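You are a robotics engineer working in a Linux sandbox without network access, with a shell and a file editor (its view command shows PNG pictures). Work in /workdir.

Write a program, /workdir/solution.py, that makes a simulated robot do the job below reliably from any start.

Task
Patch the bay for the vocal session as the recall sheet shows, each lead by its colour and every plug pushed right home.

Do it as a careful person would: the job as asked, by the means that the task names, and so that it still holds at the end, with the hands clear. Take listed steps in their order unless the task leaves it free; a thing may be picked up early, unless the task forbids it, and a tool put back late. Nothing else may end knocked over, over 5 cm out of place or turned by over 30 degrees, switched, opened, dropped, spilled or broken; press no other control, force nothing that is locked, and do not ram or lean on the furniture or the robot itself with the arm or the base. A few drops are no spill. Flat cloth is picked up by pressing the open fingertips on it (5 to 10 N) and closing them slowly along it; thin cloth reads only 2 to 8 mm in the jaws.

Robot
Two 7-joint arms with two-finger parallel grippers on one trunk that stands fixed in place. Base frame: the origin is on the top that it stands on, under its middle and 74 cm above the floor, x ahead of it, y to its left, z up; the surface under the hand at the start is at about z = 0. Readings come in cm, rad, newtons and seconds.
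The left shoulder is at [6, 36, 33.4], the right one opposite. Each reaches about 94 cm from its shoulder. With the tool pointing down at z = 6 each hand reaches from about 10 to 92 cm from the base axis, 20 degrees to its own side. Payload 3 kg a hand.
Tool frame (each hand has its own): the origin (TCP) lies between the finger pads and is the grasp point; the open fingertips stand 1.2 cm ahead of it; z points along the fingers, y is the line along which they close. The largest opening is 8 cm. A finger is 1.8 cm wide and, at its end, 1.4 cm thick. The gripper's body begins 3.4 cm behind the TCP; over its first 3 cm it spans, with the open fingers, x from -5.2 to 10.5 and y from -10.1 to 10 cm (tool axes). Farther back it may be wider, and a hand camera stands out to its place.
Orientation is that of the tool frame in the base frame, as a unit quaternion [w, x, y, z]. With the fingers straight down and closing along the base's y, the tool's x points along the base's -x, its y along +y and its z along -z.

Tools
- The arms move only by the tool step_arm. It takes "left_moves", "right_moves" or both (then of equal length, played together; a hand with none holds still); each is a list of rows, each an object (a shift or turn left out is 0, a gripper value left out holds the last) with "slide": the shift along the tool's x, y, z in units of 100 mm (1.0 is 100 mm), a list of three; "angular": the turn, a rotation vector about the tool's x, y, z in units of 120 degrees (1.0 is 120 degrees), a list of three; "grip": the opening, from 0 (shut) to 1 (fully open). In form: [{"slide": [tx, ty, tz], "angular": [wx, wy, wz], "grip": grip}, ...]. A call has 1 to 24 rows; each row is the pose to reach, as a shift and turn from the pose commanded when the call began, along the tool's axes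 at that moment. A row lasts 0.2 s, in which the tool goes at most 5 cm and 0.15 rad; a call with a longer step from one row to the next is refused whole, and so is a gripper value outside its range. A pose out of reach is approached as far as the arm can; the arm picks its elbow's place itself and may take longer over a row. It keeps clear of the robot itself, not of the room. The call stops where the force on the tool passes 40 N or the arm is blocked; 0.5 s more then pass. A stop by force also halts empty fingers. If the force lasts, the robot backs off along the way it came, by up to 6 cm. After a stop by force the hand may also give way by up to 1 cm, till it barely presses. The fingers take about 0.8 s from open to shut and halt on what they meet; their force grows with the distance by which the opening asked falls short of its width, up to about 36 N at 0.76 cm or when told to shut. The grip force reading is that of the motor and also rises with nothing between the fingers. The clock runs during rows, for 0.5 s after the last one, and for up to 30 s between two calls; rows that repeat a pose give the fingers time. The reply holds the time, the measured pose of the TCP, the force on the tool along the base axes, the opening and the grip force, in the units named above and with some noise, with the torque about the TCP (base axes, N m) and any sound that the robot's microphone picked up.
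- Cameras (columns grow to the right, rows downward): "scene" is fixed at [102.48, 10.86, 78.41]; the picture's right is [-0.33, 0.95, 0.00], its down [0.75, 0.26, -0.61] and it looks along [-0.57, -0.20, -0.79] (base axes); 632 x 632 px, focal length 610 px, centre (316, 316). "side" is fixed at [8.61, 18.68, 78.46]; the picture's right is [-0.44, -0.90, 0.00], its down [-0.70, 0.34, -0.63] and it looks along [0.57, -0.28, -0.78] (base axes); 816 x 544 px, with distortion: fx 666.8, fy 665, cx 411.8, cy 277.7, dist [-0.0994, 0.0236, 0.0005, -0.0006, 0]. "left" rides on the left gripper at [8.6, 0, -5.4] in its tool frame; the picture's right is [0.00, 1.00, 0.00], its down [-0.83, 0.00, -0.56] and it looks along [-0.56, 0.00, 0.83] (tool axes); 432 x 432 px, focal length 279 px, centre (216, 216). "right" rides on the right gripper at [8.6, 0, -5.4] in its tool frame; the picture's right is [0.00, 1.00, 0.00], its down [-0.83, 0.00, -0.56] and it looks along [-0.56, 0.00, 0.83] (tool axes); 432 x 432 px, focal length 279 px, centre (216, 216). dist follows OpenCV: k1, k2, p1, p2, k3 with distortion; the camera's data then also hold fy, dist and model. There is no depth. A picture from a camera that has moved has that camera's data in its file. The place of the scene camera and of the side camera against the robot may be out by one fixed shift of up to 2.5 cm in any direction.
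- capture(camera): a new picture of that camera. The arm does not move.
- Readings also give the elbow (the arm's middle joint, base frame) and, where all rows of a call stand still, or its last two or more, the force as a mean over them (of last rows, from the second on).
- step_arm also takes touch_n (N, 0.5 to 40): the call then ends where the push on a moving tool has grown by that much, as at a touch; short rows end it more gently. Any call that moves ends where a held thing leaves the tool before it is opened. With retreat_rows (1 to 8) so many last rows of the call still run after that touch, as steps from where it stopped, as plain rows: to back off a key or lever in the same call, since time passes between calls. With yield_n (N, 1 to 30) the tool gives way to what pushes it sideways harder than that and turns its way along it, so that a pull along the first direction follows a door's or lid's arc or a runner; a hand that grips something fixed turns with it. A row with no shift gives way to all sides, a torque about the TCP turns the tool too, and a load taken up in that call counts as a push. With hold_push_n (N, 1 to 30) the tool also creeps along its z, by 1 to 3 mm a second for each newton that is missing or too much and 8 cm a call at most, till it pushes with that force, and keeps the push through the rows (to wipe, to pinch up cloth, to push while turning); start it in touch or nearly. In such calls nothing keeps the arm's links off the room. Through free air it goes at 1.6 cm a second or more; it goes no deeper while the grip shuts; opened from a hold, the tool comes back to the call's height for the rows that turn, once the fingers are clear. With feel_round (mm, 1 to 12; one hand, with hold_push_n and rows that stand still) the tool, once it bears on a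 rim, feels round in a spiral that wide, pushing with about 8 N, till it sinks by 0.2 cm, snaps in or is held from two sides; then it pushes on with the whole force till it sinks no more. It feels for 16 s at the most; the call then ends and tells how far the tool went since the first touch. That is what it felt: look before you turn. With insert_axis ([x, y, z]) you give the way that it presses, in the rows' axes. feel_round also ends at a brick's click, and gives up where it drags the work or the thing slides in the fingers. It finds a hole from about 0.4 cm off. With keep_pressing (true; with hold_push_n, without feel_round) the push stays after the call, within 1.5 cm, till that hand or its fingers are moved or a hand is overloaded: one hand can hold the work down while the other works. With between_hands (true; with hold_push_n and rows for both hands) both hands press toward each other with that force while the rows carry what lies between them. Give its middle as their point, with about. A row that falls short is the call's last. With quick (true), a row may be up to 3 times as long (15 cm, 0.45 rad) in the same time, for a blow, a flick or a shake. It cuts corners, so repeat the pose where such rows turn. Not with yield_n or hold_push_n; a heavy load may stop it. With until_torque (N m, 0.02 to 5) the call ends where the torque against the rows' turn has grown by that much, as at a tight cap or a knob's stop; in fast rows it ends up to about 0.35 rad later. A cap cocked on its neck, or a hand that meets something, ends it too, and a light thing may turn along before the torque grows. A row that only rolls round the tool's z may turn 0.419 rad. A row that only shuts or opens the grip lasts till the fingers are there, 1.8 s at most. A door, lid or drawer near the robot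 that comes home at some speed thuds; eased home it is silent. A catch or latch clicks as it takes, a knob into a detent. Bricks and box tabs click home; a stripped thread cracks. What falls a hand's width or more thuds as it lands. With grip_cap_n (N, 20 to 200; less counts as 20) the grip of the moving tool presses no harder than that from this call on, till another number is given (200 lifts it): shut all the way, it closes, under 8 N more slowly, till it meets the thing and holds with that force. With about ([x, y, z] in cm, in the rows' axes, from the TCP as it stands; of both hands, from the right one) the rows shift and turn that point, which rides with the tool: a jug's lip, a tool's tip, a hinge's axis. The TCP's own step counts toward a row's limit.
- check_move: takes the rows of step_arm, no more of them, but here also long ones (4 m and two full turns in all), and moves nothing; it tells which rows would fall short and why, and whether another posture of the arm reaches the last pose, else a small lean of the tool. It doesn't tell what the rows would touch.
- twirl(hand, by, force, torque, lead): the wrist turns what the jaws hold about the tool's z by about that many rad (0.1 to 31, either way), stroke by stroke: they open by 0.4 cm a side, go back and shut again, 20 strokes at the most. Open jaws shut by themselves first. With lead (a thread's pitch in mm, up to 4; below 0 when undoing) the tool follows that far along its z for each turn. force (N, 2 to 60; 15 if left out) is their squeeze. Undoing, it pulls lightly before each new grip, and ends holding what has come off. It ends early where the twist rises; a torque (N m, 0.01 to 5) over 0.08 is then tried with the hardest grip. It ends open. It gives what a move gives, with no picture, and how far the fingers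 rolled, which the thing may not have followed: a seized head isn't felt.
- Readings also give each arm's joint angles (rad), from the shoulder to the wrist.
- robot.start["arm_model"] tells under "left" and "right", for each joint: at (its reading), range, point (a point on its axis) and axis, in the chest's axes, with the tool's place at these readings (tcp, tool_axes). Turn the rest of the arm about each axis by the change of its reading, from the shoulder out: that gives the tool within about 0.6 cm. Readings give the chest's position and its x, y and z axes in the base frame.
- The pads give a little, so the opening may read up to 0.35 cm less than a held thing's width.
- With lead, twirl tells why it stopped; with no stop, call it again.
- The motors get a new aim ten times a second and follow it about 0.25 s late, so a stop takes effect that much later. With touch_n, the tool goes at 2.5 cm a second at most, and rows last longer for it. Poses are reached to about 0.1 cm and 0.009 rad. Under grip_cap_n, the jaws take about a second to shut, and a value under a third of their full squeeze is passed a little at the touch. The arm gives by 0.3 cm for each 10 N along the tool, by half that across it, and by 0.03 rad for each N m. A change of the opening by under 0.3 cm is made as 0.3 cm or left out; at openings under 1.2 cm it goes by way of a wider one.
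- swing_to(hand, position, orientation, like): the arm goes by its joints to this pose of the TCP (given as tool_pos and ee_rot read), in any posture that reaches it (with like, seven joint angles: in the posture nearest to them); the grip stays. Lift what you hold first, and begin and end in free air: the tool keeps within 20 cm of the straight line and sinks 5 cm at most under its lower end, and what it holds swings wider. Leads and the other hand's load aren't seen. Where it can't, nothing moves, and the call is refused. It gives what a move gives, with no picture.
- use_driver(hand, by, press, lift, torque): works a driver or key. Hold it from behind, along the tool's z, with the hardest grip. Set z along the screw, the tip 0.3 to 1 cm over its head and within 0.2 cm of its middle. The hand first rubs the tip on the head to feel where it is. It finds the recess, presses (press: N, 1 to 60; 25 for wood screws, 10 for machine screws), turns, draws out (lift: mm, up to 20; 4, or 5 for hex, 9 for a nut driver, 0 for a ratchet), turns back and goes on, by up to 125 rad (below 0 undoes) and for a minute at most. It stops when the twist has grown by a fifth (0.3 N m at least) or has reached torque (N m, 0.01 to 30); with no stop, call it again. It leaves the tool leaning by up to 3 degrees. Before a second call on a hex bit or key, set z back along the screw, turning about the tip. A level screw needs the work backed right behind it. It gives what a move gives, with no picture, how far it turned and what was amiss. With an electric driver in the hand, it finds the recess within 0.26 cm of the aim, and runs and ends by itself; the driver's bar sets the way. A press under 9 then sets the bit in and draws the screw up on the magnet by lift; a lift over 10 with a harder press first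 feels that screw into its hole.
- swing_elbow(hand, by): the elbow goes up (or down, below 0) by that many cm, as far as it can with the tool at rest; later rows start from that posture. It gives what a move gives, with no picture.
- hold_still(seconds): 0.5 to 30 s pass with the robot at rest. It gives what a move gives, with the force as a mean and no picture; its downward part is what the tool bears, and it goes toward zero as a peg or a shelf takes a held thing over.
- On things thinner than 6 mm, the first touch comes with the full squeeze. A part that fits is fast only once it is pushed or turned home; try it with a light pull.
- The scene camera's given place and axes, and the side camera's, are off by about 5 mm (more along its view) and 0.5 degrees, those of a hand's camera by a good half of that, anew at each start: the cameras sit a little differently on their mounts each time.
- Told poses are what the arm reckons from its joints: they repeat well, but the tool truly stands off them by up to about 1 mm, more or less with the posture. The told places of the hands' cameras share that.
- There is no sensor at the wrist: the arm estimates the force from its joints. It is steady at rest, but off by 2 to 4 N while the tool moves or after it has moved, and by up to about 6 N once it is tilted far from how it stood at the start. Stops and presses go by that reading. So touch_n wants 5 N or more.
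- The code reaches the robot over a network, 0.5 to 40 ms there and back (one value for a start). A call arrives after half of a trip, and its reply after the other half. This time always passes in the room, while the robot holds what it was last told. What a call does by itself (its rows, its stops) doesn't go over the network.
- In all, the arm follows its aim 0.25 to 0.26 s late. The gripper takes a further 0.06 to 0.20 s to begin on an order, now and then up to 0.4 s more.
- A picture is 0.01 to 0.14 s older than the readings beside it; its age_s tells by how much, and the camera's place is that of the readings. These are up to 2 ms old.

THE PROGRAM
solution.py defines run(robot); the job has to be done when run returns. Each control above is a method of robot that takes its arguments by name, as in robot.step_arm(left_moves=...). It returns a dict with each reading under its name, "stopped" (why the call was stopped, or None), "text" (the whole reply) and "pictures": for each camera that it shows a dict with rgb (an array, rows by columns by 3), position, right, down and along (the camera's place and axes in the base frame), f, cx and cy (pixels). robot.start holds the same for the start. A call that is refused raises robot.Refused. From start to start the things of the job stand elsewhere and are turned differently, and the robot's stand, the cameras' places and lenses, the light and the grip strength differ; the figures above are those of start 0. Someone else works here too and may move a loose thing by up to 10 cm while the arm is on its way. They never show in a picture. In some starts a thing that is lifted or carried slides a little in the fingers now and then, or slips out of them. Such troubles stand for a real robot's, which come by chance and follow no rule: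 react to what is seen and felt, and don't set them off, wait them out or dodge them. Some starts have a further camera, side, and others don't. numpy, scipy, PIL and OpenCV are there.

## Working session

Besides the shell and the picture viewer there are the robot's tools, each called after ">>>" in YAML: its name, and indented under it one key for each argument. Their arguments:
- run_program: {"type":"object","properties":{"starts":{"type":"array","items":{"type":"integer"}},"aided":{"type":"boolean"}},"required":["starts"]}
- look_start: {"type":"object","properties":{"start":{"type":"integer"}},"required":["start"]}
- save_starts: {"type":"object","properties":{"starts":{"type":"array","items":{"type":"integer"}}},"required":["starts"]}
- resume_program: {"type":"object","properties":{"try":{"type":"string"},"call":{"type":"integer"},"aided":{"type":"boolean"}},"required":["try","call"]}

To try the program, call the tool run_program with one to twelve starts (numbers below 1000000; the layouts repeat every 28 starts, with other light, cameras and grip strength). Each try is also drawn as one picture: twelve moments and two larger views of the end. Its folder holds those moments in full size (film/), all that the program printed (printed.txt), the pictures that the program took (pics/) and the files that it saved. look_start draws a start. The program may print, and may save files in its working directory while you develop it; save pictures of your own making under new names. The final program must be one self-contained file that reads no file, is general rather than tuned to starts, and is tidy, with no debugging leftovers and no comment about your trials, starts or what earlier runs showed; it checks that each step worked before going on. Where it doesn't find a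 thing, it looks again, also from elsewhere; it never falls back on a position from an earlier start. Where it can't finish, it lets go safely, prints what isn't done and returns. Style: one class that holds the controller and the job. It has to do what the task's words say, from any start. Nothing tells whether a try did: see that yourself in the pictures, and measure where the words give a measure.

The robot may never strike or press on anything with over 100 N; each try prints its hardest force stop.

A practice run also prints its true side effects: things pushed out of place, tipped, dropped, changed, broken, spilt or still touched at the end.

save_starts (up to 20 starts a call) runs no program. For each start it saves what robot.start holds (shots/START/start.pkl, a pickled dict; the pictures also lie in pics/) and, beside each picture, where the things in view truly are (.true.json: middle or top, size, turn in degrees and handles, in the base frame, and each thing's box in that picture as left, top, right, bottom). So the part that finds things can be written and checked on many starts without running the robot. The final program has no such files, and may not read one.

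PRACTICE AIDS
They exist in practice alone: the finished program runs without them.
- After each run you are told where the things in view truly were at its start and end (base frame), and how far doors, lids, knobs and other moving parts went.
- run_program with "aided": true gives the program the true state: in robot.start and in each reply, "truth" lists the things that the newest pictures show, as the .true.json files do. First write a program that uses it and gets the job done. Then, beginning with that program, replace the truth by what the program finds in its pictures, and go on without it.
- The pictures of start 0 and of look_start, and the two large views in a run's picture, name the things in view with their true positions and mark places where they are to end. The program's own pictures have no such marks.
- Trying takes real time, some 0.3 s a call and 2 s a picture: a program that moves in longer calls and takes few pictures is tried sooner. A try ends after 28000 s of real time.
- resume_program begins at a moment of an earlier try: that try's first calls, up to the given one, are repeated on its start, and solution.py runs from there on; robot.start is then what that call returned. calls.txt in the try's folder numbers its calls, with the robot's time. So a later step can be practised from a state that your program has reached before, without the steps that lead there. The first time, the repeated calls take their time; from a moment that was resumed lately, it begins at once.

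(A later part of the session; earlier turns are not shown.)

```bash
cd /workdir/dev; cat src/20_look.py src/30_plugs.py
```

```text
    # ---------------------------------------------------------------- looking

    def as_view(self, name, picture):
        raw, focal = np.asarray(picture["rgb"]), np.array([picture["f"], picture.get("fy", picture["f"])])
        centre = np.array([picture["cx"], picture["cy"]]) - 0.5
        if "dist" in picture:
            matrix = np.array([[focal[0], 0, centre[0]], [0, focal[1], centre[1]], [0, 0, 1]])
            raw = cv2.undistort(raw, matrix, np.array(picture["dist"]))
        view = SimpleNamespace(name=name, raw=raw, focal=focal, centre=centre, told=camera_pose(picture))
        if name in HANDS:
            view.tool = pose(self.tool(name)[:3, 3], (view.told @ inv(self.mount[name]))[:3, :3])
            view.told, view.opening = view.tool @ self.mount[name], self.opening(name)
        return self.develop(view)

    def develop(self, view):
        """Applies the camera's calibration and white balance, and masks the fingers out."""
        view.camera = view.told @ self.correction[view.name]
        view.rgb = (view.raw / self.grey[view.name]).astype(np.float32)
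        view.clear = np.ones(view.raw.shape[:2], np.float32)
        if view.name in HANDS:
            for box in hand_boxes(view.opening)[:6]:
                corners = project(view, transform(view.tool, lattice(*box.T)))
                cv2.fillConvexPoly(view.clear, cv2.convexHull(corners.astype(np.int32)), 0)
        return view

    def look(self, hand):
        self.call("hold_still", seconds=0.5)
        self.call("capture", camera=hand)
        return self.as_view(hand, self.readings["pictures"][hand])

    def direction(self, heading, elevation=0):
        return (self.bay @ turn(Z, heading) @ turn(X, elevation))[:3, 1]

    def look_at(self, target, heading, elevation, distance, hands=HANDS, rolls=range(0, 360, 30)):
        """A picture of the target from about this side; roll 0 has the fingers below the camera."""
        cameras, costs = [], []
        for aside, higher, farther, roll in itertools.product((0, -20, 20), (0, 15), (0, 6), rolls):
            away = self.direction(heading + aside, elevation + higher)
            camera = frame(target + (distance + farther) * away, -away, self.direction(heading + aside + 90))
            cameras.append(camera @ turn(Z, roll))
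            costs.append(abs(aside) / 8 + higher / 5 + farther / 2)
        options = []
        for hand in hands:
            tools = np.array(cameras) @ inv(self.mount[hand])
            clear = self.hand_gap(tools, 8, CABLE_BOX if self.proud else BAY_BOX) > 2.5
            if clear.any():
                angles, cost = self.postures(hand, tools[clear])
                cost += np.array(costs)[clear] + 0.6 * norm(angles - self.joints(hand), axis=1)
                options.append((cost.min() + 3 * (hand in self.parked), hand, angles[cost.argmin()]))
        cost, hand, angles = min(options, key=lambda option: option[0], default=(np.inf, None, None))
        if not np.isfinite(cost):
            raise LookupError("no hand can look from there")
        self.travel(hand, angles)
        if self.opening(hand) < 7:
            self.set_fingers(hand, 8)
        return self.look(hand)

    def views_of(self, target, sides, count, **options):
        """Pictures from the first so many of these sides that a hand can look from."""
        views = []
        for side in sides:
            if len(views) < count:
                try:
                    views.append(self.look_at(target, *side, **options))
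                except LookupError:
                    continue
        return views

    # ---------------------------------------------------------------- the bay

    def spot_bay(self, views):
        """The bay's rough pose from its blue top; its front faces the robot's middle line."""
        xs, ys = np.arange(15, 95, 0.5), np.arange(-55, 55, 0.5)
        plane = lattice(xs, ys, [BAY_HEIGHT]).reshape(len(xs), len(ys), 3)
        patch = lattice(*[np.arange(-17, 17.1, 0.5)] * 2, [-3])
        best, found = 0.45, None
        for view in views:
            hue, saturation, _ = cv2.split(cv2.cvtColor(blur(view.rgb, 1), cv2.COLOR_RGB2HSV))
            blue = sample((abs(hue - 212) < 22) & (saturation > 0.42), project(view, plane))
            for yaw in range(-45, 46, 5):
                gap = box_gap(transform(turn(Z, -yaw), patch), BAY_BOX).reshape(69, 69)
                rim = (gap > 0) & (gap < 2.5)
                fit = cv2.filter2D(blue, -1, (gap <= 0) / (gap <= 0).sum() - 0.4 * rim / rim.sum())
                if fit.max() > best:
                    centre = plane[np.unravel_index(fit.argmax(), fit.shape)]
                    best, found = fit.max(), pose(centre) @ turn(Z, yaw + 180 * (centre[1] > 0))
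        return found

    def socket_pixels(self, view):
        """The sockets that a picture shows: their places on the bay and their pixels."""
        steps = np.arange(-20, 20, 0.08)
        plane = transform(self.bay, lattice(steps, steps, [0])).reshape(len(steps), len(steps), 3)
        value = sample(view.raw.max(axis=2) * view.clear, project(view, plane))
        ring = (abs(norm(lattice(*[np.arange(-7, 8)] * 2), axis=1) - 6.3) < 0.6).reshape(15, 15)
        around = cv2.erode(blur(value, 0.8), ring.astype(np.uint8))
        hole = np.log((around + 10) / (blur(value, 1.8) + 10))
        peaks = np.argwhere((hole == cv2.dilate(hole, disc(9))) & (hole > 0.15))
        spots = []
        for i, j in sorted(peaks, key=lambda peak: -hole[tuple(peak)])[:50]:
            near = np.s_[max(i - 6, 0):i + 7, max(j - 6, 0):j + 7]
            inside = norm(plane[near] - plane[i, j], axis=2) < 0.5
            weight = ramp(value[near], around[i, j], (around[i, j] + value[near].min()) / 2) * inside + 1e-9
            spots.append(np.average(plane[near].reshape(-1, 3), axis=0, weights=weight.ravel()))
        spots, grid = np.reshape(spots, (-1, 3)), SOCKETS.reshape(-1, 3)
        best, found = 0, None
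        for first, last in itertools.permutations(spots, 2):
            scale = norm(first - last) / norm(grid[0] - grid[7])
            if abs(scale - 1) < 0.12 and unit(first - last) @ self.bay[:3, 0] > 0.9:
                for row in (REAR, FRONT):
                    guess = transform(frame(first, Z, first - last), scale * (grid - SOCKETS[row, 0]))
                    apart = norm(guess[:, None] - spots, axis=2)
                    hit = apart.min(axis=1) < 0.4
                    score = ramp(apart.min(axis=1), 0.8, 0).sum()
                    if hit.sum() >= 11 and score > best:
                        best, found = score, (grid[hit], project(view, spots[apart.argmin(axis=1)[hit]]))
        return found

    def calibrate(self, hand):
        """Measures the bay's pose and the hand camera's true mount from the sockets."""
        seen = []
        under, over = (150, 180, 210), (-30, 0, 30)
        for heading, elevation, distance, rolls in (
                (0, 75, 26, over), (50, 55, 25, over), (45, 45, 22, under), (0, 42, 21, under),
                (-25, 55, 23, under), (0, 60, 28, under), (20, 65, 30, over), (-20, 50, 28, over)):
            if len(seen) < 4:
                for view in self.views_of(self.bay[:3, 3], [(heading, elevation, distance)], 1,
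                                          hands=[hand], rolls=rolls):
                    sockets = self.socket_pixels(view)
                    if sockets:
                        seen.append((view, *sockets))
        if len(seen) < 3:
            raise RuntimeError("the bay's sockets were not found")
        self.adjust(hand, seen)

    def adjust(self, hand, seen):
        def small(values):
            return pose(values[:3], Rotation.from_rotvec(values[3:6]).as_matrix())

        def bay_pose(values):
            return pose(values[6:9]) @ level @ turn(Z, values[9])

        def misfit(values):
            errors = [values[:6] / [0.4, 0.4, 0.8, 0.007, 0.007, 0.007], values[8:9] / 0.1]
            for view, places, pixels in seen:
                view.camera = view.told @ small(values)
                errors.append((project(view, transform(bay_pose(values), places)) - pixels).ravel())
            return np.concatenate(errors)

        level = pose((BAY_HEIGHT - self.bay[2, 3]) * Z) @ self.bay
        fit = least_squares(misfit, np.zeros(10), loss="soft_l1", x_scale="jac")
        if np.median(abs(fit.fun)) > 1.5:
            raise RuntimeError("the pictures of the bay do not agree")
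        self.correction[hand] = small(fit.x)
        self.bay = self.bay_for[hand] = bay_pose(fit.x)
        table = transform(self.bay, lattice(np.arange(-16, 16, 0.5), np.arange(8, 16, 0.5), [-BAY_HEIGHT]))
        shades = np.concatenate([sample(view.raw * view.clear[..., None], project(view, table))
                                 for view, _, _ in seen])
        self.grey[hand] = np.median(shades[shades.min(axis=1) > 0], axis=0)

    def socket_place(self, socket, hand=None):
        return transform(self.bay_for.get(hand, self.bay), SOCKETS[socket] + NUT * Z)

    # ---------------------------------------------------------------- the sheet

    def climb(self, score, mean, spread, rounds=10, count=200):
        """The values near the mean with the best score, by drawing ever closer round the best."""
        scatter = np.diag(np.square(spread))
        for _ in range(rounds):
            values = self.random.multivariate_normal(mean, scatter, count)
            best = values[np.argsort(-score(values))[:count // 10]]
            scatter = 0.3 * scatter + 0.7 * np.cov(best.T)
            mean = best.mean(axis=0)
        return mean, score(mean[None])[0]

    def sheet_pose(self, view):
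        """Fits the diagram's two rows of dots to the picture."""
        def poses(values):
            result = np.tile(np.eye(4), (len(values), 1, 1))
            result[:, :3, 3] = values[:, :3] - BAY_HEIGHT * Z
            result[:, :3, :3] = Rotation.from_euler("ZX", values[:, 3:] + [180, SHEET_SLOPE], True).as_matrix()
            return self.bay @ result

        def score(values):
            return sample(dots, project(view, transform(poses(values), DOTS.reshape(-1, 3)))).mean(axis=1)

        scale = pixels_per_cm(view, transform(self.bay, np.array([0, -20, 11])))
        ratio = against_ground(view, scale)
        marked = np.maximum(ramp(ratio.mean(axis=2), 0.03, 0.12), ramp(np.ptp(ratio, axis=2), 0.2, 0.5))
        dots = blur(marked, 0.45 * scale) - blur(marked, 1.3 * scale)
        grid = lattice(np.arange(-20, 20, 0.6), np.arange(-32, -4, 0.6), [0], np.arange(-36, 37, 2.5), [0])
        rough = grid[score(grid).argmax()]
        column = np.append(transform(turn(Z, rough[3]), DOTS[0, 1] - DOTS[0, 0]), [0, 0])
        fine, fit = max((self.climb(score, rough + shift * column, [0.5, 0.5, 0.1, 2, 0.5]) for shift in (-1, 0, 1)),
                        key=lambda result: result[1])
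        return poses(fine[None])[0] if fit > 0.3 else None

    def read_sheet(self):
        """Finds the sheet and reads off which two sockets each coloured line joins."""
        diagram = transform(self.bay, np.array([0, -20, 10]))
        for side in ((0, 35, 42), (15, 45, 42), (-15, 35, 46), (30, 40, 50)):
            for view in self.views_of(diagram, [side], 1, hands=self.bay_for, rolls=(0, 90, 180, 270)):
                sheet = self.sheet_pose(view)
                patch = {} if sheet is None else self.lines_on(view, sheet)
                if len({socket for ends in patch.values() for socket in ends}) == 2 * len(HUES):
                    self.sheet, self.patch = sheet, patch
                    return
        raise RuntimeError("the recall sheet could not be read")

    @staticmethod
    def lines_on(view, sheet):
        dots = transform(sheet, DOTS)
        share = np.linspace(0, 1, 30)[:, None]
        lines = dots[REAR][:, None, None] * (1 - share) + dots[FRONT][None, :, None] * share
        patch = {}
        for colour in HUES:
            drawn = sample(colour_map(view, colour, pixels_per_cm(view, dots[0, 4])), project(view, lines)).mean(axis=2)
            rear, front = np.unravel_index(drawn.argmax(), drawn.shape)
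            if drawn.max() > 0.5:
                patch[colour] = ((REAR, int(rear)), (FRONT, int(front)))
        return patch

    # ---------------------------------------------------------------- seeing plugs

    @staticmethod
    def likeness(plugs, views, maps, margin=0.16):
        """How well each plug's outline fits the colour maps, compared this far in and outside."""
        total = 0
        for view, image in zip(views, maps):
            points, normals = outline(plugs, view.camera[:3, 3])
            inner = sample(image, project(view, points - margin * normals))
            outer = sample(image, project(view, points + margin * normals))
            body = (inner - outer)[:, METAL == 0].mean(axis=1)
            total = total + body - 0.25 * inner[:, METAL == 1].mean(axis=1)
        return total / len(views)

    @staticmethod
    def varied(plug, values, up):
        """The plug shifted (sideways, up, along) and tilted (sideways, up) about its barrel."""
        up, side, along = frame(plug[0], plug[1], up)[:3, :3].T
        axis = unit(along + values[:, 3:5] @ [side, up])
        centre = middle(plug) + values[:, :3] @ [side, up, along]
        return np.stack([centre - BARREL / 2 * axis, axis], axis=1)

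    def refine(self, plug, views, maps, fixed=None):
        """The best fitting plug near this one, and its fit; it does not move along `fixed`."""
        free, up = (1, X + Y + 1e-3 * Z) if fixed is None else (0, fixed)
        values, fit = self.climb(lambda values: self.likeness(self.varied(plug, values, up), views, maps),
                                 np.zeros(5), [0.2, 0.2 * free, 0.35, 0.14, 0.14 * free], rounds=9, count=150)
        return self.varied(plug, values[None], up)[0], fit

    def search(self, colour, views, centre, extent, height=0):
        """Loose plugs of a colour round a place, flat on the table or anyhow up to a height."""
        scales = [pixels_per_cm(view, centre) for view in views]
        maps = [colour_map(view, colour, scale) * view.clear for view, scale in zip(views, scales)]
        steps = np.arange(-extent, extent, 0.3)
        places = lattice(centre[0] + steps, centre[1] + steps, BARREL_R + np.arange(0, height + 0.1, 0.35))
        blob = np.min([sample(blur(image, 0.4 * scale) - 0.6 * blur(image, 1.3 * scale), project(view, places))
                       for view, image, scale in zip(views, maps, scales)], axis=0)
        places = places[np.argsort(-blob)[:(blob > 0.25).sum()]]
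        places = places[self.vacant(places, views)]
        places = places[np.sort(np.unique(np.round(places / 0.7), axis=0, return_index=True)[1])[:400]]
        turns = np.arange(130) * 2.4 if height else np.radians(np.arange(0, 360, 12))
        rise = np.linspace(-0.3, 1, 130) if height else 0 * turns
        axes = np.column_stack([np.sqrt(1 - rise ** 2) * np.cos(turns), np.sqrt(1 - rise ** 2) * np.sin(turns), rise])
        rough = []
        for place in places:
            plugs = np.stack([place - BARREL / 2 * axes, axes], axis=1)
            fits = self.likeness(plugs, views, maps, 0.3) * (plugs[:, 0, 2] - SHAFT * rise > -1)
            rough.append((plugs[fits.argmax()], fits.max()))
        found = []
        for plug, _ in self.distinct(rough, 0.25)[:6]:
            for start in (plug, np.array([plug[0] + BARREL * plug[1], -plug[1]])):
                plug, fit = self.refine(start, views, maps, None if height else Z)
                if self.room_gap(plug[0] - SHAFT * plug[1]) > -0.6:
                    found.append((plug, fit))
        return self.distinct(found, 0.3)

    def vacant(self, places, views):
        """Which places could hold a loose plug's barrel and are in sight of all the views."""
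        free = np.ones(len(places), bool)
        for view, share in itertools.product(views, np.linspace(0, 0.4, 9)):
            free &= self.room_gap(places + share * (view.camera[:3, 3] - places)) > 0
        for socket in self.proud:
            free &= norm(places - middle(self.seated_plug(socket)), axis=1) > 1.6
        return free

    @staticmethod
    def distinct(found, least):
        """The plugs that fit at least this well, best first and each only once."""
        kept = []
        for plug, fit in sorted(found, key=lambda item: -item[1]):
            if fit > least and all(norm(middle(plug) - middle(other)) > 1.2 for other, _ in kept):
                kept.append((plug, fit))
        return kept

    def survey(self, colours):
        """Looks over the table from above and notes where the plugs of these colours lie."""
        found = {colour: [] for colour in colours}
        for place in ((0, 14), (19, 12), (-19, 12), (8, 26), (-12, 26), (24, -2), (-24, -2), (33, 16)):
            centre = transform(self.bay, np.array([*place, -BAY_HEIGHT]))
            missing = [colour for colour in colours if len(self.distinct(found[colour], 0.7)) < self.out(colour)]
            heading = self.random.uniform(0, 60)
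            for view in self.views_of(centre, [(heading, 80, 32), (90, 60, 34)], 1 if missing else 0):
                for colour in missing:
                    found[colour] += self.search(colour, [view], centre, 22)
        for colour in colours:
            self.loose[colour] = [plug for plug, _ in self.distinct(found[colour], 0.5)[:self.out(colour)]]

    def find(self, colour, centre, extent, height):
        """Notes where a lead's loose plugs are, from pictures of a place from several sides."""
        sides = [(35, 42, 20), (-30, 42, 20), (5, 65, 20), (85, 55, 22), (-80, 55, 22), (140, 65, 26)]
        views, found = [], []
        for side in sides:
            for view in self.views_of(centre, [side], 1):
                for earlier in views[-2:]:
                    found += self.search(colour, [earlier, view], centre, extent, height)
                views.append(view)
            if self.distinct(found, 0.85 - 0.07 * len(views)):
                break
        self.loose[colour] = [self.settled(plug) for plug, _ in self.distinct(found, 0.56)[:self.out(colour)]]
        return self.loose[colour]

    @staticmethod
    def settled(plug):
        """A plug that seems to lie on the table, laid exactly on it."""
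        if abs(plug[1, 2]) > 0.25 or middle(plug)[2] > BARREL_R + 0.22:
            return plug
        return np.array([[*plug[0, :2], BARREL_R], unit(plug[1] * [1, 1, 0])])

    def confirm(self, colour, hand, plug, side):
        """The plug as seen from just before the grasp, coming from this side."""
        view = self.look(hand)
        maps = [colour_map(view, colour, pixels_per_cm(view, plug[0]))]
        shifts = lattice(np.arange(-0.8, 0.81, 0.1), [0], np.arange(-1, 1.1, 0.1), [0], [0])
        near = self.varied(plug, shifts, side)
        plug, fit = self.refine(near[self.likeness(near, [view], maps, 0.25).argmax()], [view], maps, side)
        if fit < 0.5:
            raise RuntimeError("the plug is no longer where it was seen")
        return plug

    def held_plug(self, colour, hand, held):
        """Measures anew how the plug sits in the tool frame, in case it has slid."""
        def score(values):
            plugs = self.varied(expected, values, side)
            points, normals = outline(plugs, view.camera[:3, 3])
            step = (sample(shades, project(view, points - 0.07 * normals))
                    - sample(shades, project(view, points + 0.07 * normals)))
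            fit = self.likeness(plugs, [view], maps, 0.12) + np.tanh(norm(step, axis=2) / 0.6).mean(axis=1)
            return fit - np.log1p((values / [0.08, 0.1, 0.3, 0.02, 0.06]) ** 2) @ [0.02, 0.04, 0.03, 0.03, 0.06]

        view = self.look(hand)
        self.check_hold(hand)
        expected, side = moved(view.tool, held), view.tool[:3, :3] @ (X - Z)
        maps = [colour_map(view, colour, pixels_per_cm(view, expected[0]))]
        shades = np.log(blur(view.raw, 0.8) + 10)
        grid = lattice([0], np.arange(-0.4, 0.41, 0.2), np.arange(-1.5, 1.5, 0.08), [0], np.arange(-0.5, 0.51, 0.1))
        values, _ = self.climb(score, grid[score(grid).argmax()], [0.05, 0.15, 0.08, 0.015, 0.1])
        return moved(inv(view.tool), self.varied(expected, values[None], side)[0])

    def seated_plug(self, socket, hand=None):
        return np.array([self.socket_place(socket, hand) + self.proud.get(socket, 0) * Z, Z])

    def seating(self, colour, socket, view):
        """How far a picture shows the plug to stand out of its socket, and how surely."""
        place = self.socket_place(socket, view.name)
        maps = [colour_map(view, colour, pixels_per_cm(view, place)) * view.clear]
        values = lattice([-0.1, 0, 0.1], [0], np.arange(-0.4, SHAFT - 0.4, 0.04), [0], [0])
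        plugs = self.varied(np.array([place, Z]), values, view.camera[:3, 3] - place)
        fits = self.likeness(plugs, [view], maps, 0.08) + self.likeness(plugs, [view], maps, 0.2)
        return values[fits.argmax(), 2], fits.max() / 2

    def inspect(self):
        """Checks from several sides which plugs are in their sockets, and that they are home."""
        colours = {socket: colour for colour in self.patch for socket in self.patch[colour]}
        heights = {socket: [] for socket in colours}
        for side in ((20, 30, 24), (-20, 35, 24), (60, 35, 27), (0, 55, 25), (100, 35, 29), (-50, 40, 27)):
            unsure = [self.socket_place(socket) for socket in self.proud
                      if len(heights[socket]) < 2 or np.median(heights[socket]) > HOME]
            if unsure:
                for view in self.views_of(np.mean(unsure, axis=0) + Z, [side], 1):
                    for socket, colour in colours.items():
                        height, fit = self.seating(colour, socket, view)
                        heights[socket] += [height] if fit > 0.45 else []
        self.proud = {socket: max(np.median(seen), 0) for socket, seen in heights.items()
                      if len(seen) + (socket in self.proud) >= 2}
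```

```bash
cd /workdir/dev; cat dbg.py ed.py m.py build.sh; cat off.py
```

```text
# ======================= development harness
import pickle, time, traceback, builtins
np.set_printoptions(precision=2, suppress=True, linewidth=200)
_log = open("log.txt", "w", buffering=1)
def log(*a): builtins.print(*a, file=_log)
class Proxy:
    def __init__(s, r): s.r = r; s.start = r.start; s.Refused = r.Refused; s.n = 0; s.truth = None
    def __getattr__(s, name):
        def f(**kw):
            try: o = getattr(s.r, name)(**kw)
            except s.Refused as e:
                log('   REFUSED', name, e); raise
            s.n += 1; s.truth = o.get('truth')
            h = kw.get('hand') or ('left' if 'left_moves' in kw else 'right' if 'right_moves' in kw else None)
            if h:
                st = (o['stopped'] or '').split(';')[0].split('): ')[-1].replace('it sank and bears again, or is held from two sides', 'sank').replace('the force on the tool passed its limit', 'FORCE').split('(')[0][:70]
                extra = ' '.join(fmt(v) if 'went' in k else f'{k}={v}' for k, v in o.items() if 'sound' in k or 'heard' in k or 'went' in k)
                loud = st or extra or norm(o[h + '_contact_force']) > 9
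                log((' * ' if loud else '   ') + '#%d' % s.n, name[:2], h[0], fmt(o[h + '_tool_pos']), 'F%.0f' % norm(o[h + '_contact_force']), 'w%.2f' % o[h + '_gripper_width'],
                    st, extra, '| t%.0f' % o['time_s'], np.round(o[h + '_joint angles'], 1).tolist())
            return o
        return f
def fmt(v):
    if isinstance(v, np.ndarray): return str(np.round(v[:3, 2:].T if v.shape == (4, 4) else v, 2).tolist()).replace(' ', '') if v.size <= 16 else 'arr'
    if isinstance(v, SimpleNamespace):
        if hasattr(v, 'raw'): return 'v%d' % v.n
        if hasattr(v, 'hold'): return 'G(%s s%.0f c%.0f/%.0f at%s side%s)' % (v.hand[0], np.degrees(np.arccos(v.hold[2, 2])), v.cost, v.crowding, fmt(v.plug[0].round(1)), fmt(v.side.round(1)))
        return 'S(h%.0f c%.0f%s)' % (v.heading, getattr(v, 'cost', 0), ' staged' * bool(v.staged))
    if isinstance(v, (list, tuple)): return '(' + ','.join(fmt(x) for x in v) + ')'
    if isinstance(v, dict): return '{' + ' '.join(f'{fmt(k)}:{fmt(x)}' for k, x in v.items()) + '}'
    if isinstance(v, (float, np.floating)): return '%.2f' % v
    return str(v)
def state(j): return {k: getattr(j, k) for k in ('arms', 'grey', 'correction', 'mount', 'bay', 'bay_for', 'sheet', 'patch', 'proud', 'loose', 'parked', 'aim')}
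def true_plugs(j, colour):
    return ' '.join('%.1f,%.1f,%.1f/%d' % (*t['centre'], t.get('tilt')) for t in j.robot.truth or [] if t['name'] == f'{colour} jack plug')
def held_str(h): return 'p%.0f(%.2f,%.2f,%.2f)' % (np.degrees(np.arctan2(-h[1][0], -h[1][2])), *h[0])
def trace(name, before=False):
    if not hasattr(PatchJob, name): return
    static = isinstance(PatchJob.__dict__[name], staticmethod); g = getattr(PatchJob, name)
    def f(self, *a, **k):
        c = next((x for x in a if isinstance(x, str) and x in HUES), None)
        if before:
            log('>', name, c or '', '#%d' % self.robot.n, 'v%d' % (self.nv + 1))
            pickle.dump(state(self), open('s%03d.pkl' % self.robot.n, 'wb'))
        try: r = g(*a, **k) if static else g(self, *a, **k)
        except Exception as e:
            if not hasattr(e, 'told'): log('! ', name, 'failed:', str(e)[:110] if type(e) in (RuntimeError, LookupError) else traceback.format_exc())
            e.told = 1; raise
        T = 'TRUE ' + true_plugs(self, c) if c and self.robot.truth else ''
        if name == 'held_plug': log('< held v%d' % self.nv, held_str(a[2]), '->', held_str(r), T)
        elif name == 'confirm': log('< confirm v%d' % self.nv, 'moved', fmt(r - a[2]))
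        elif name == 'inspect': log('< inspect v%d' % self.nv, ' '.join('%s:%.2f' % ('12345678ABCDEFGH'[8 * s[0] + s[1]], p) for s, p in sorted(self.proud.items())), 'TRUE off:', ' '.join('%s%.1f' % (t['name'][0], t['centre'][2] - 5.4) for t in self.robot.truth or [] if 'plug' in t['name'] and t['centre'][2] > 2 and t['centre'][2] != 5.4))
        elif name in ('search', 'seating', 'choose_seat'): log('  ', name, fmt(a), '->', fmt(r))
        elif name == 'carry': log('< carry', fmt(r[1]))
        elif r is not None or name == 'choose_grasp': log('<', name, fmt(r), T if name == 'find' else '')
        return r
    setattr(PatchJob, name, f)
_as_view = PatchJob.as_view
def as_view(self, name, picture):
    v = _as_view(self, name, picture); v.n = self.nv = getattr(self, 'nv', -1) + 1
    d = {k: x for k, x in vars(v).items() if k not in ('raw', 'rgb', 'clear')}
    d['png'] = cv2.imencode('.png', v.raw)[1]; d['truth'] = self.robot.truth; d['state'] = state(self)
    pickle.dump(d, open('v%03d.pkl' % v.n, 'wb')); log('   view v%d' % v.n, name)
    return v
PatchJob.as_view = as_view
_adjust = PatchJob.adjust
def adjust(self, hand, seen):
    _adjust(self, hand, seen); c = self.correction[hand]
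    log('calib', hand, [len(s[1]) for s in seen], c[:3, 3], np.degrees(rotation_vector(c)), 'bay', self.bay[:3, 3], np.degrees(rotation_vector(self.bay))[2].round(2), 'grey', self.grey[hand])
PatchJob.adjust = adjust
for n in ('spot_bay', 'sheet_pose', 'search', 'held_plug', 'seating', 'confirm', 'choose_grasp', 'choose_seat', 'choose_spot', 'carry', 'find', 'inspect', 'insert', 'release'): trace(n)
for n in ('advance', 'recover', 'relay', 'survey', 'reseat', 'make_room'): trace(n, True)
_look_at = PatchJob.look_at
def look_at(self, *a, **k):
    try: return _look_at(self, *a, **k)
    except (RuntimeError, LookupError) as e:
        log('!  look_at', fmt(a), e); raise
PatchJob.look_at = look_at
def run(robot):
    t = time.time(); j = PatchJob(Proxy(robot))
    try: j.work()
    except Exception: log(traceback.format_exc())
    log('END', fmt(j.proud), '%.0fs' % (time.time() - t))
H='src/00_head.py'; M='src/10_motion.py'; L='src/20_look.py'; P='src/30_plugs.py'; N='src/40_plan.py'; D='src/50_hands.py'; T='src/90_tail.py'
import re
def sub(f,a,b):
    s=open(f).read(); assert s.count(a)==1,(f,a,s.count(a)); open(f,'w').write(s.replace(a,b))
def method(f,name,new):
    """replace a method (without its decorator) by new text"""
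    s=open(f).read(); m=re.search(r'^    def %s\(.*?(?=^    def |^    @|^    # ---|^\S|\Z)'%name,s,re.S|re.M); assert m,(f,name)
    open(f,'w').write(s[:m.start()]+(new.strip('\n')+'\n\n' if new.strip() else '')+s[m.end():])
from off import *
ims=[]
for a in sys.argv[3:]:
    if 'start' in a: run=a; continue
    lo,hi=(a.split('-')+[a])[:2]
    for n in range(int(lo),int(hi)+1):
        v=load(run,n)[1]; ims.append(show(v,gain=min(2,130/np.median(v.raw))))
mont(ims,'/workdir/tmp/m.png',int(sys.argv[1]),int(sys.argv[2]))
cd /workdir/dev; cat src/*.py > sol.py
if [ "$1" = final ]; then cp sol.py ../solution.py; else cat sol.py dbg.py $@ > ../solution.py; fi
python3 -m py_compile ../solution.py
import pickle, glob, time, sys
from sol import *
from mont import mont
np.set_printoptions(precision=2, suppress=True, linewidth=200)
def job(start=0):
    o=pickle.load(open(f'/workdir/shots/{start%28}/start.pkl','rb'))
    return PatchJob(SimpleNamespace(start=o,Refused=KeyError))
def load(run,n,j=None,last=False):
    d=pickle.load(open(f'/workdir/runs/{run}/v{n:03d}.pkl','rb'))
    if j is None:
        j=job(); st=pickle.load(open(sorted(glob.glob(f'/workdir/runs/{run}/v*.pkl'))[-1],'rb'))['state'] if last else d['state']
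        vars(j).update(st)
    v=SimpleNamespace(**d); v.raw=cv2.imdecode(d['png'],1)
    return j,j.develop(v)
def show(v,plugs=(),k=2,gain=None,img=None):
    im=v.raw[:,:,::-1] if img is None else cv2.cvtColor((np.clip(img,0,1)*255).astype('u1'),cv2.COLOR_GRAY2BGR)
    im=cv2.resize(im,None,fx=k,fy=k,interpolation=cv2.INTER_CUBIC)
    if gain: im=cv2.convertScaleAbs(im,alpha=gain)
    for p in plugs:
        for uv in project(v,outline(np.array(p)[None],v.camera[:3,3])[0][0]): cv2.circle(im,tuple(int(x) for x in (uv+.5)*k),1,(255,0,255),-1)
    cv2.putText(im,'v%d %s'%(v.n,v.name),(3,22),0,.8,(0,255,255),2)
    return im
def truth(v,colour):
    return [t for t in v.truth or [] if t['name']==colour+' jack plug']
if __name__=='__main__':
    run=sys.argv[1]; ims=[]
    for a in sys.argv[4:]:
        lo,hi=(a.split('-')+[a])[:2]
        for n in range(int(lo),int(hi)+1):
            v=load(run,n)[1]; ims.append(show(v,gain=min(1.6,150/np.median(v.raw))))
    mont(ims,'/workdir/tmp/m.png',int(sys.argv[2]),int(sys.argv[3]))
```

>>> run_program:
  starts: [6,15,25,10]
  aided: true

```text
start 6: the program ran to its end; ended at 1187 s after 665 calls; force stops 1, the hardest at 40 N; side effects: none; picture: runs/016_start6/film.png
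truly, at the start (base frame, cm): green jack lead middle [58.1, 0.1, 0.4]; green jack plug middle [57.5, -9.8, 0.7], turned 165.0 degrees; green jack plug middle [53.6, -8.8, 0.7], turned 165.0 degrees; red jack lead middle [24.7, -10.7, 0.4]; red jack plug middle [31.4, -18.1, 0.7], turned -149.0 degrees; red jack plug middle [28.0, -20.2, 0.7], turned -149.0 degrees; yellow jack lead middle [78.6, 4.9, 0.4]; yellow jack plug middle [79.2, -5.1, 0.7], turned 172.0 degrees; yellow jack plug middle [75.2, -4.5, 0.7], turned 172.0 degrees; purple jack lead middle [29.8, 3.8, 0.4]; purple jack plug middle [33.1, -5.6, 0.7], turned -172.0 degrees; purple jack plug middle [29.1, -6.1, 0.7], turned -172.0 degrees; orange jack lead middle [44.8, 4.4, 0.4]; orange jack plug middle [47.8, -5.1, 0.7], turned -174.0 degrees; orange jack plug middle [43.8, -5.5, 0.7], turned -174.0 degrees; white jack lead middle [70.3, 3.5, 0.4]
truly, at the end (base frame, cm): green jack lead middle [58.2, 0.1, 0.4]; green jack plug middle [57.1, -9.6, 0.7], turned 162.0 degrees; green jack plug middle [54.9, -9.1, 0.7], turned 172.0 degrees; red jack lead middle [58.5, -16.2, 5.7]; red jack plug middle [63.6, -14.2, 1.0], turned 109.0 degrees; red jack plug middle [62.9, -18.9, 5.4], turned -3.0 degrees; yellow jack lead middle [55.1, -24.2, 7.5]; yellow jack plug middle [56.7, -23.1, 5.4], turned -88.0 degrees; yellow jack plug middle [56.6, -18.9, 5.4], turned 2.0 degrees; purple jack lead middle [54.2, -21.0, 9.0]; purple jack plug middle [53.5, -23.1, 5.4], turned 119.0 degrees; purple jack plug middle [59.7, -18.9, 5.4], turned -32.0 degrees; orange jack lead middle [46.3, -21.6, 14.9]; orange jack plug middle [44.3, -18.9, 5.4], turned -2.0 degrees; orange jack plug middle [50.5, -23.1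, 5.4], turned -79.0 degrees; white jack lead middle [45.3, -22.6, 14.7]

start 15: the program ran to its end; ended at 1114 s after 678 calls; force stops 0; side effects: none; picture: runs/016_start15/film.png
truly, at the start (base frame, cm): green jack lead middle [54.7, 4.4, 0.4]; green jack plug middle [59.3, -4.5, 0.7], turned -164.0 degrees; green jack plug middle [55.4, -5.6, 0.7], turned -164.0 degrees; red jack lead middle [39.4, 1.4, 0.4]; red jack plug middle [41.4, -8.3, 0.7], turned -180.0 degrees; red jack plug middle [37.4, -8.3, 0.7], turned -180.0 degrees; yellow jack lead middle [73.6, -3.2, 0.4]; yellow jack plug middle [78.2, -12.1, 0.7], turned -164.0 degrees; yellow jack plug middle [74.3, -13.2, 0.7], turned -164.0 degrees; purple jack lead middle [26.8, 5.1, 0.4]; purple jack plug middle [31.3, -3.8, 0.7], turned -165.0 degrees; purple jack plug middle [27.4, -4.9, 0.7], turned -165.0 degrees; orange jack lead middle [46.8, 4.9, 0.4]; orange jack plug middle [50.3, -4.5, 0.7], turned -171.0 degrees; orange jack plug middle [46.3, -5.1, 0.7], turned -171.0 degrees; white jack lead middle [67.4, 6.6, 0.4]
truly, at the end (base frame, cm): green jack lead middle [56.8, -22.3, 14.4]; green jack plug middle [53.5, -18.9, 5.4], turned 3.0 degrees; green jack plug middle [62.9, -23.1, 5.4], turned -96.0 degrees; red jack lead middle [60.1, -15.2, 4.8]; red jack plug middle [63.1, -13.1, 0.7], turned 114.0 degrees; red jack plug middle [62.8, -18.9, 5.4], turned 48.0 degrees; yellow jack lead middle [55.0, -24.8, 8.8]; yellow jack plug middle [56.7, -23.1, 5.4], turned -86.0 degrees; yellow jack plug middle [56.7, -18.9, 5.4], turned -4.0 degrees; purple jack lead middle [59.3, -24.7, 11.6]; purple jack plug middle [53.5, -23.1, 5.4], turned 3.0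 degrees; purple jack plug middle [59.7, -18.9, 5.4], turned -17.0 degrees; orange jack lead middle [45.7, -25.3, 10.6]; orange jack plug middle [44.2, -18.9, 5.4], turned 1.0 degrees; orange jack plug middle [50.4, -23.1, 5.4], turned 37.0 degrees; white jack lead middle [43.5, -17.7, 13.8]

start 25: the program ran to its end; ended at 1297 s after 742 calls; force stops 0; side effects: none; picture: runs/016_start25/film.png
truly, at the start (base frame, cm): green jack lead middle [56.4, 2.5, 0.4]; green jack plug middle [57.9, -7.3, 0.7], turned 177.0 degrees; green jack plug middle [53.9, -7.1, 0.7], turned 177.0 degrees; red jack lead middle [38.3, 5.3, 0.6]; red jack plug middle [41.2, -4.3, 0.7], turned -175.0 degrees; red jack plug middle [36.5, -4.5, 0.7], turned -180.0 degrees; yellow jack lead middle [76.9, 6.6, 0.4]; yellow jack plug middle [77.3, -3.4, 0.7], turned 171.0 degrees; yellow jack plug middle [73.3, -2.8, 0.7], turned 171.0 degrees; purple jack lead middle [32.1, -0.8, 0.4]; purple jack plug middle [29.6, -10.4, 0.7], turned 153.0 degrees; purple jack plug middle [26.0, -8.8, 0.7], turned 154.0 degrees; orange jack lead middle [47.9, 4.7, 0.4]; orange jack plug middle [49.1, -5.3, 0.7], turned 175.0 degrees; orange jack plug middle [45.1, -4.9, 0.7], turned 175.0 degrees; white jack lead middle [69.7, -5.8, 0.4]
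truly, at the end (base frame, cm): green jack lead middle [57.9, -20.2, 14.8]; green jack plug middle [53.6, -18.9, 5.4], turned 2.0 degrees; green jack plug middle [62.9, -23.1, 5.4], turned -115.0 degrees; red jack lead middle [59.2, -16.2, 4.9]; red jack plug middle [63.7, -12.0, 1.0], turned 124.0 degrees; red jack plug middle [62.9, -18.9, 5.4], turned 32.0 degrees; yellow jack lead middle [55.0, -24.7, 8.9]; yellow jack plug middle [56.7, -23.1, 5.4], turned -86.0 degrees; yellow jack plug middle [56.7, -18.9, 5.4], turned 2.0 degrees; purple jack lead middle [57.5, -22.4, 14.9]; purple jack plug middle [53.5, -23.1, 5.4], turned 22.0 degrees; purple jack plug middle [59.7, -18.9, 5.4], turned 2.0 degrees; orange jack lead middle [45.9, -25.4, 10.4]; orange jack plug middle [44.2, -18.9, 5.4], turned -4.0 degrees; orange jack plug middle [50.5, -23.1, 5.4], turned 35.0 degrees; white jack lead middle [44.8, -24.7, 11.4]

start 10: the program ran to its end; ended at 1232 s after 690 calls; force stops 1, the hardest at 42 N; side effects: none; picture: runs/016_start10/film.png
truly, at the start (base frame, cm): green jack lead middle [59.3, 5.2, 0.4]; green jack plug middle [60.1, -4.7, 0.7], turned 173.0 degrees; green jack plug middle [56.2, -4.3, 0.7], turned 173.0 degrees; red jack lead middle [36.9, 6.2, 0.4]; red jack plug middle [41.6, -2.7, 0.7], turned -164.0 degrees; red jack plug middle [37.7, -3.8, 0.7], turned -164.0 degrees; yellow jack lead middle [72.9, 3.0, 0.4]; yellow jack plug middle [79.6, -4.4, 0.7], turned -149.0 degrees; yellow jack plug middle [76.2, -6.4, 0.7], turned -149.0 degrees; purple jack lead middle [26.0, -2.6, 0.4]; purple jack plug middle [30.0, -11.8, 0.7], turned -168.0 degrees; purple jack plug middle [26.1, -12.6, 0.7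], turned -168.0 degrees; orange jack lead middle [51.2, 1.7, 0.4]; orange jack plug middle [52.4, -8.2, 0.7], turned 176.0 degrees; orange jack plug middle [48.4, -7.9, 0.7], turned 176.0 degrees; white jack lead middle [72.3, -7.6, 0.4]
truly, at the end (base frame, cm): green jack lead middle [61.5, -16.4, 8.2]; green jack plug middle [61.0, -13.1, 1.0], turned 52.0 degrees; green jack plug middle [53.6, -18.9, 5.4], turned 117.0 degrees; red jack lead middle [59.1, -23.1, 8.4]; red jack plug middle [59.8, -23.1, 5.9], turned -122.0 degrees; red jack plug middle [62.8, -18.9, 5.4], turned -1.0 degrees; yellow jack lead middle [54.0, -23.8, 8.0]; yellow jack plug middle [56.6, -23.1, 5.4], turned -99.0 degrees; yellow jack plug middle [56.7, -18.9, 5.4], turned 0.0 degrees; purple jack lead middle [55.9, -25.2, 8.2]; purple jack plug middle [53.5, -23.1, 5.4], turned -81.0 degrees; purple jack plug middle [59.7, -18.9, 5.4], turned -31.0 degrees; orange jack lead middle [45.6, -25.3, 10.7]; orange jack plug middle [44.2, -18.9, 5.4], turned -1.0 degrees; orange jack plug middle [50.5, -23.1, 5.4], turned 37.0 degrees; white jack lead middle [69.8, -8.7, 0.4]
```

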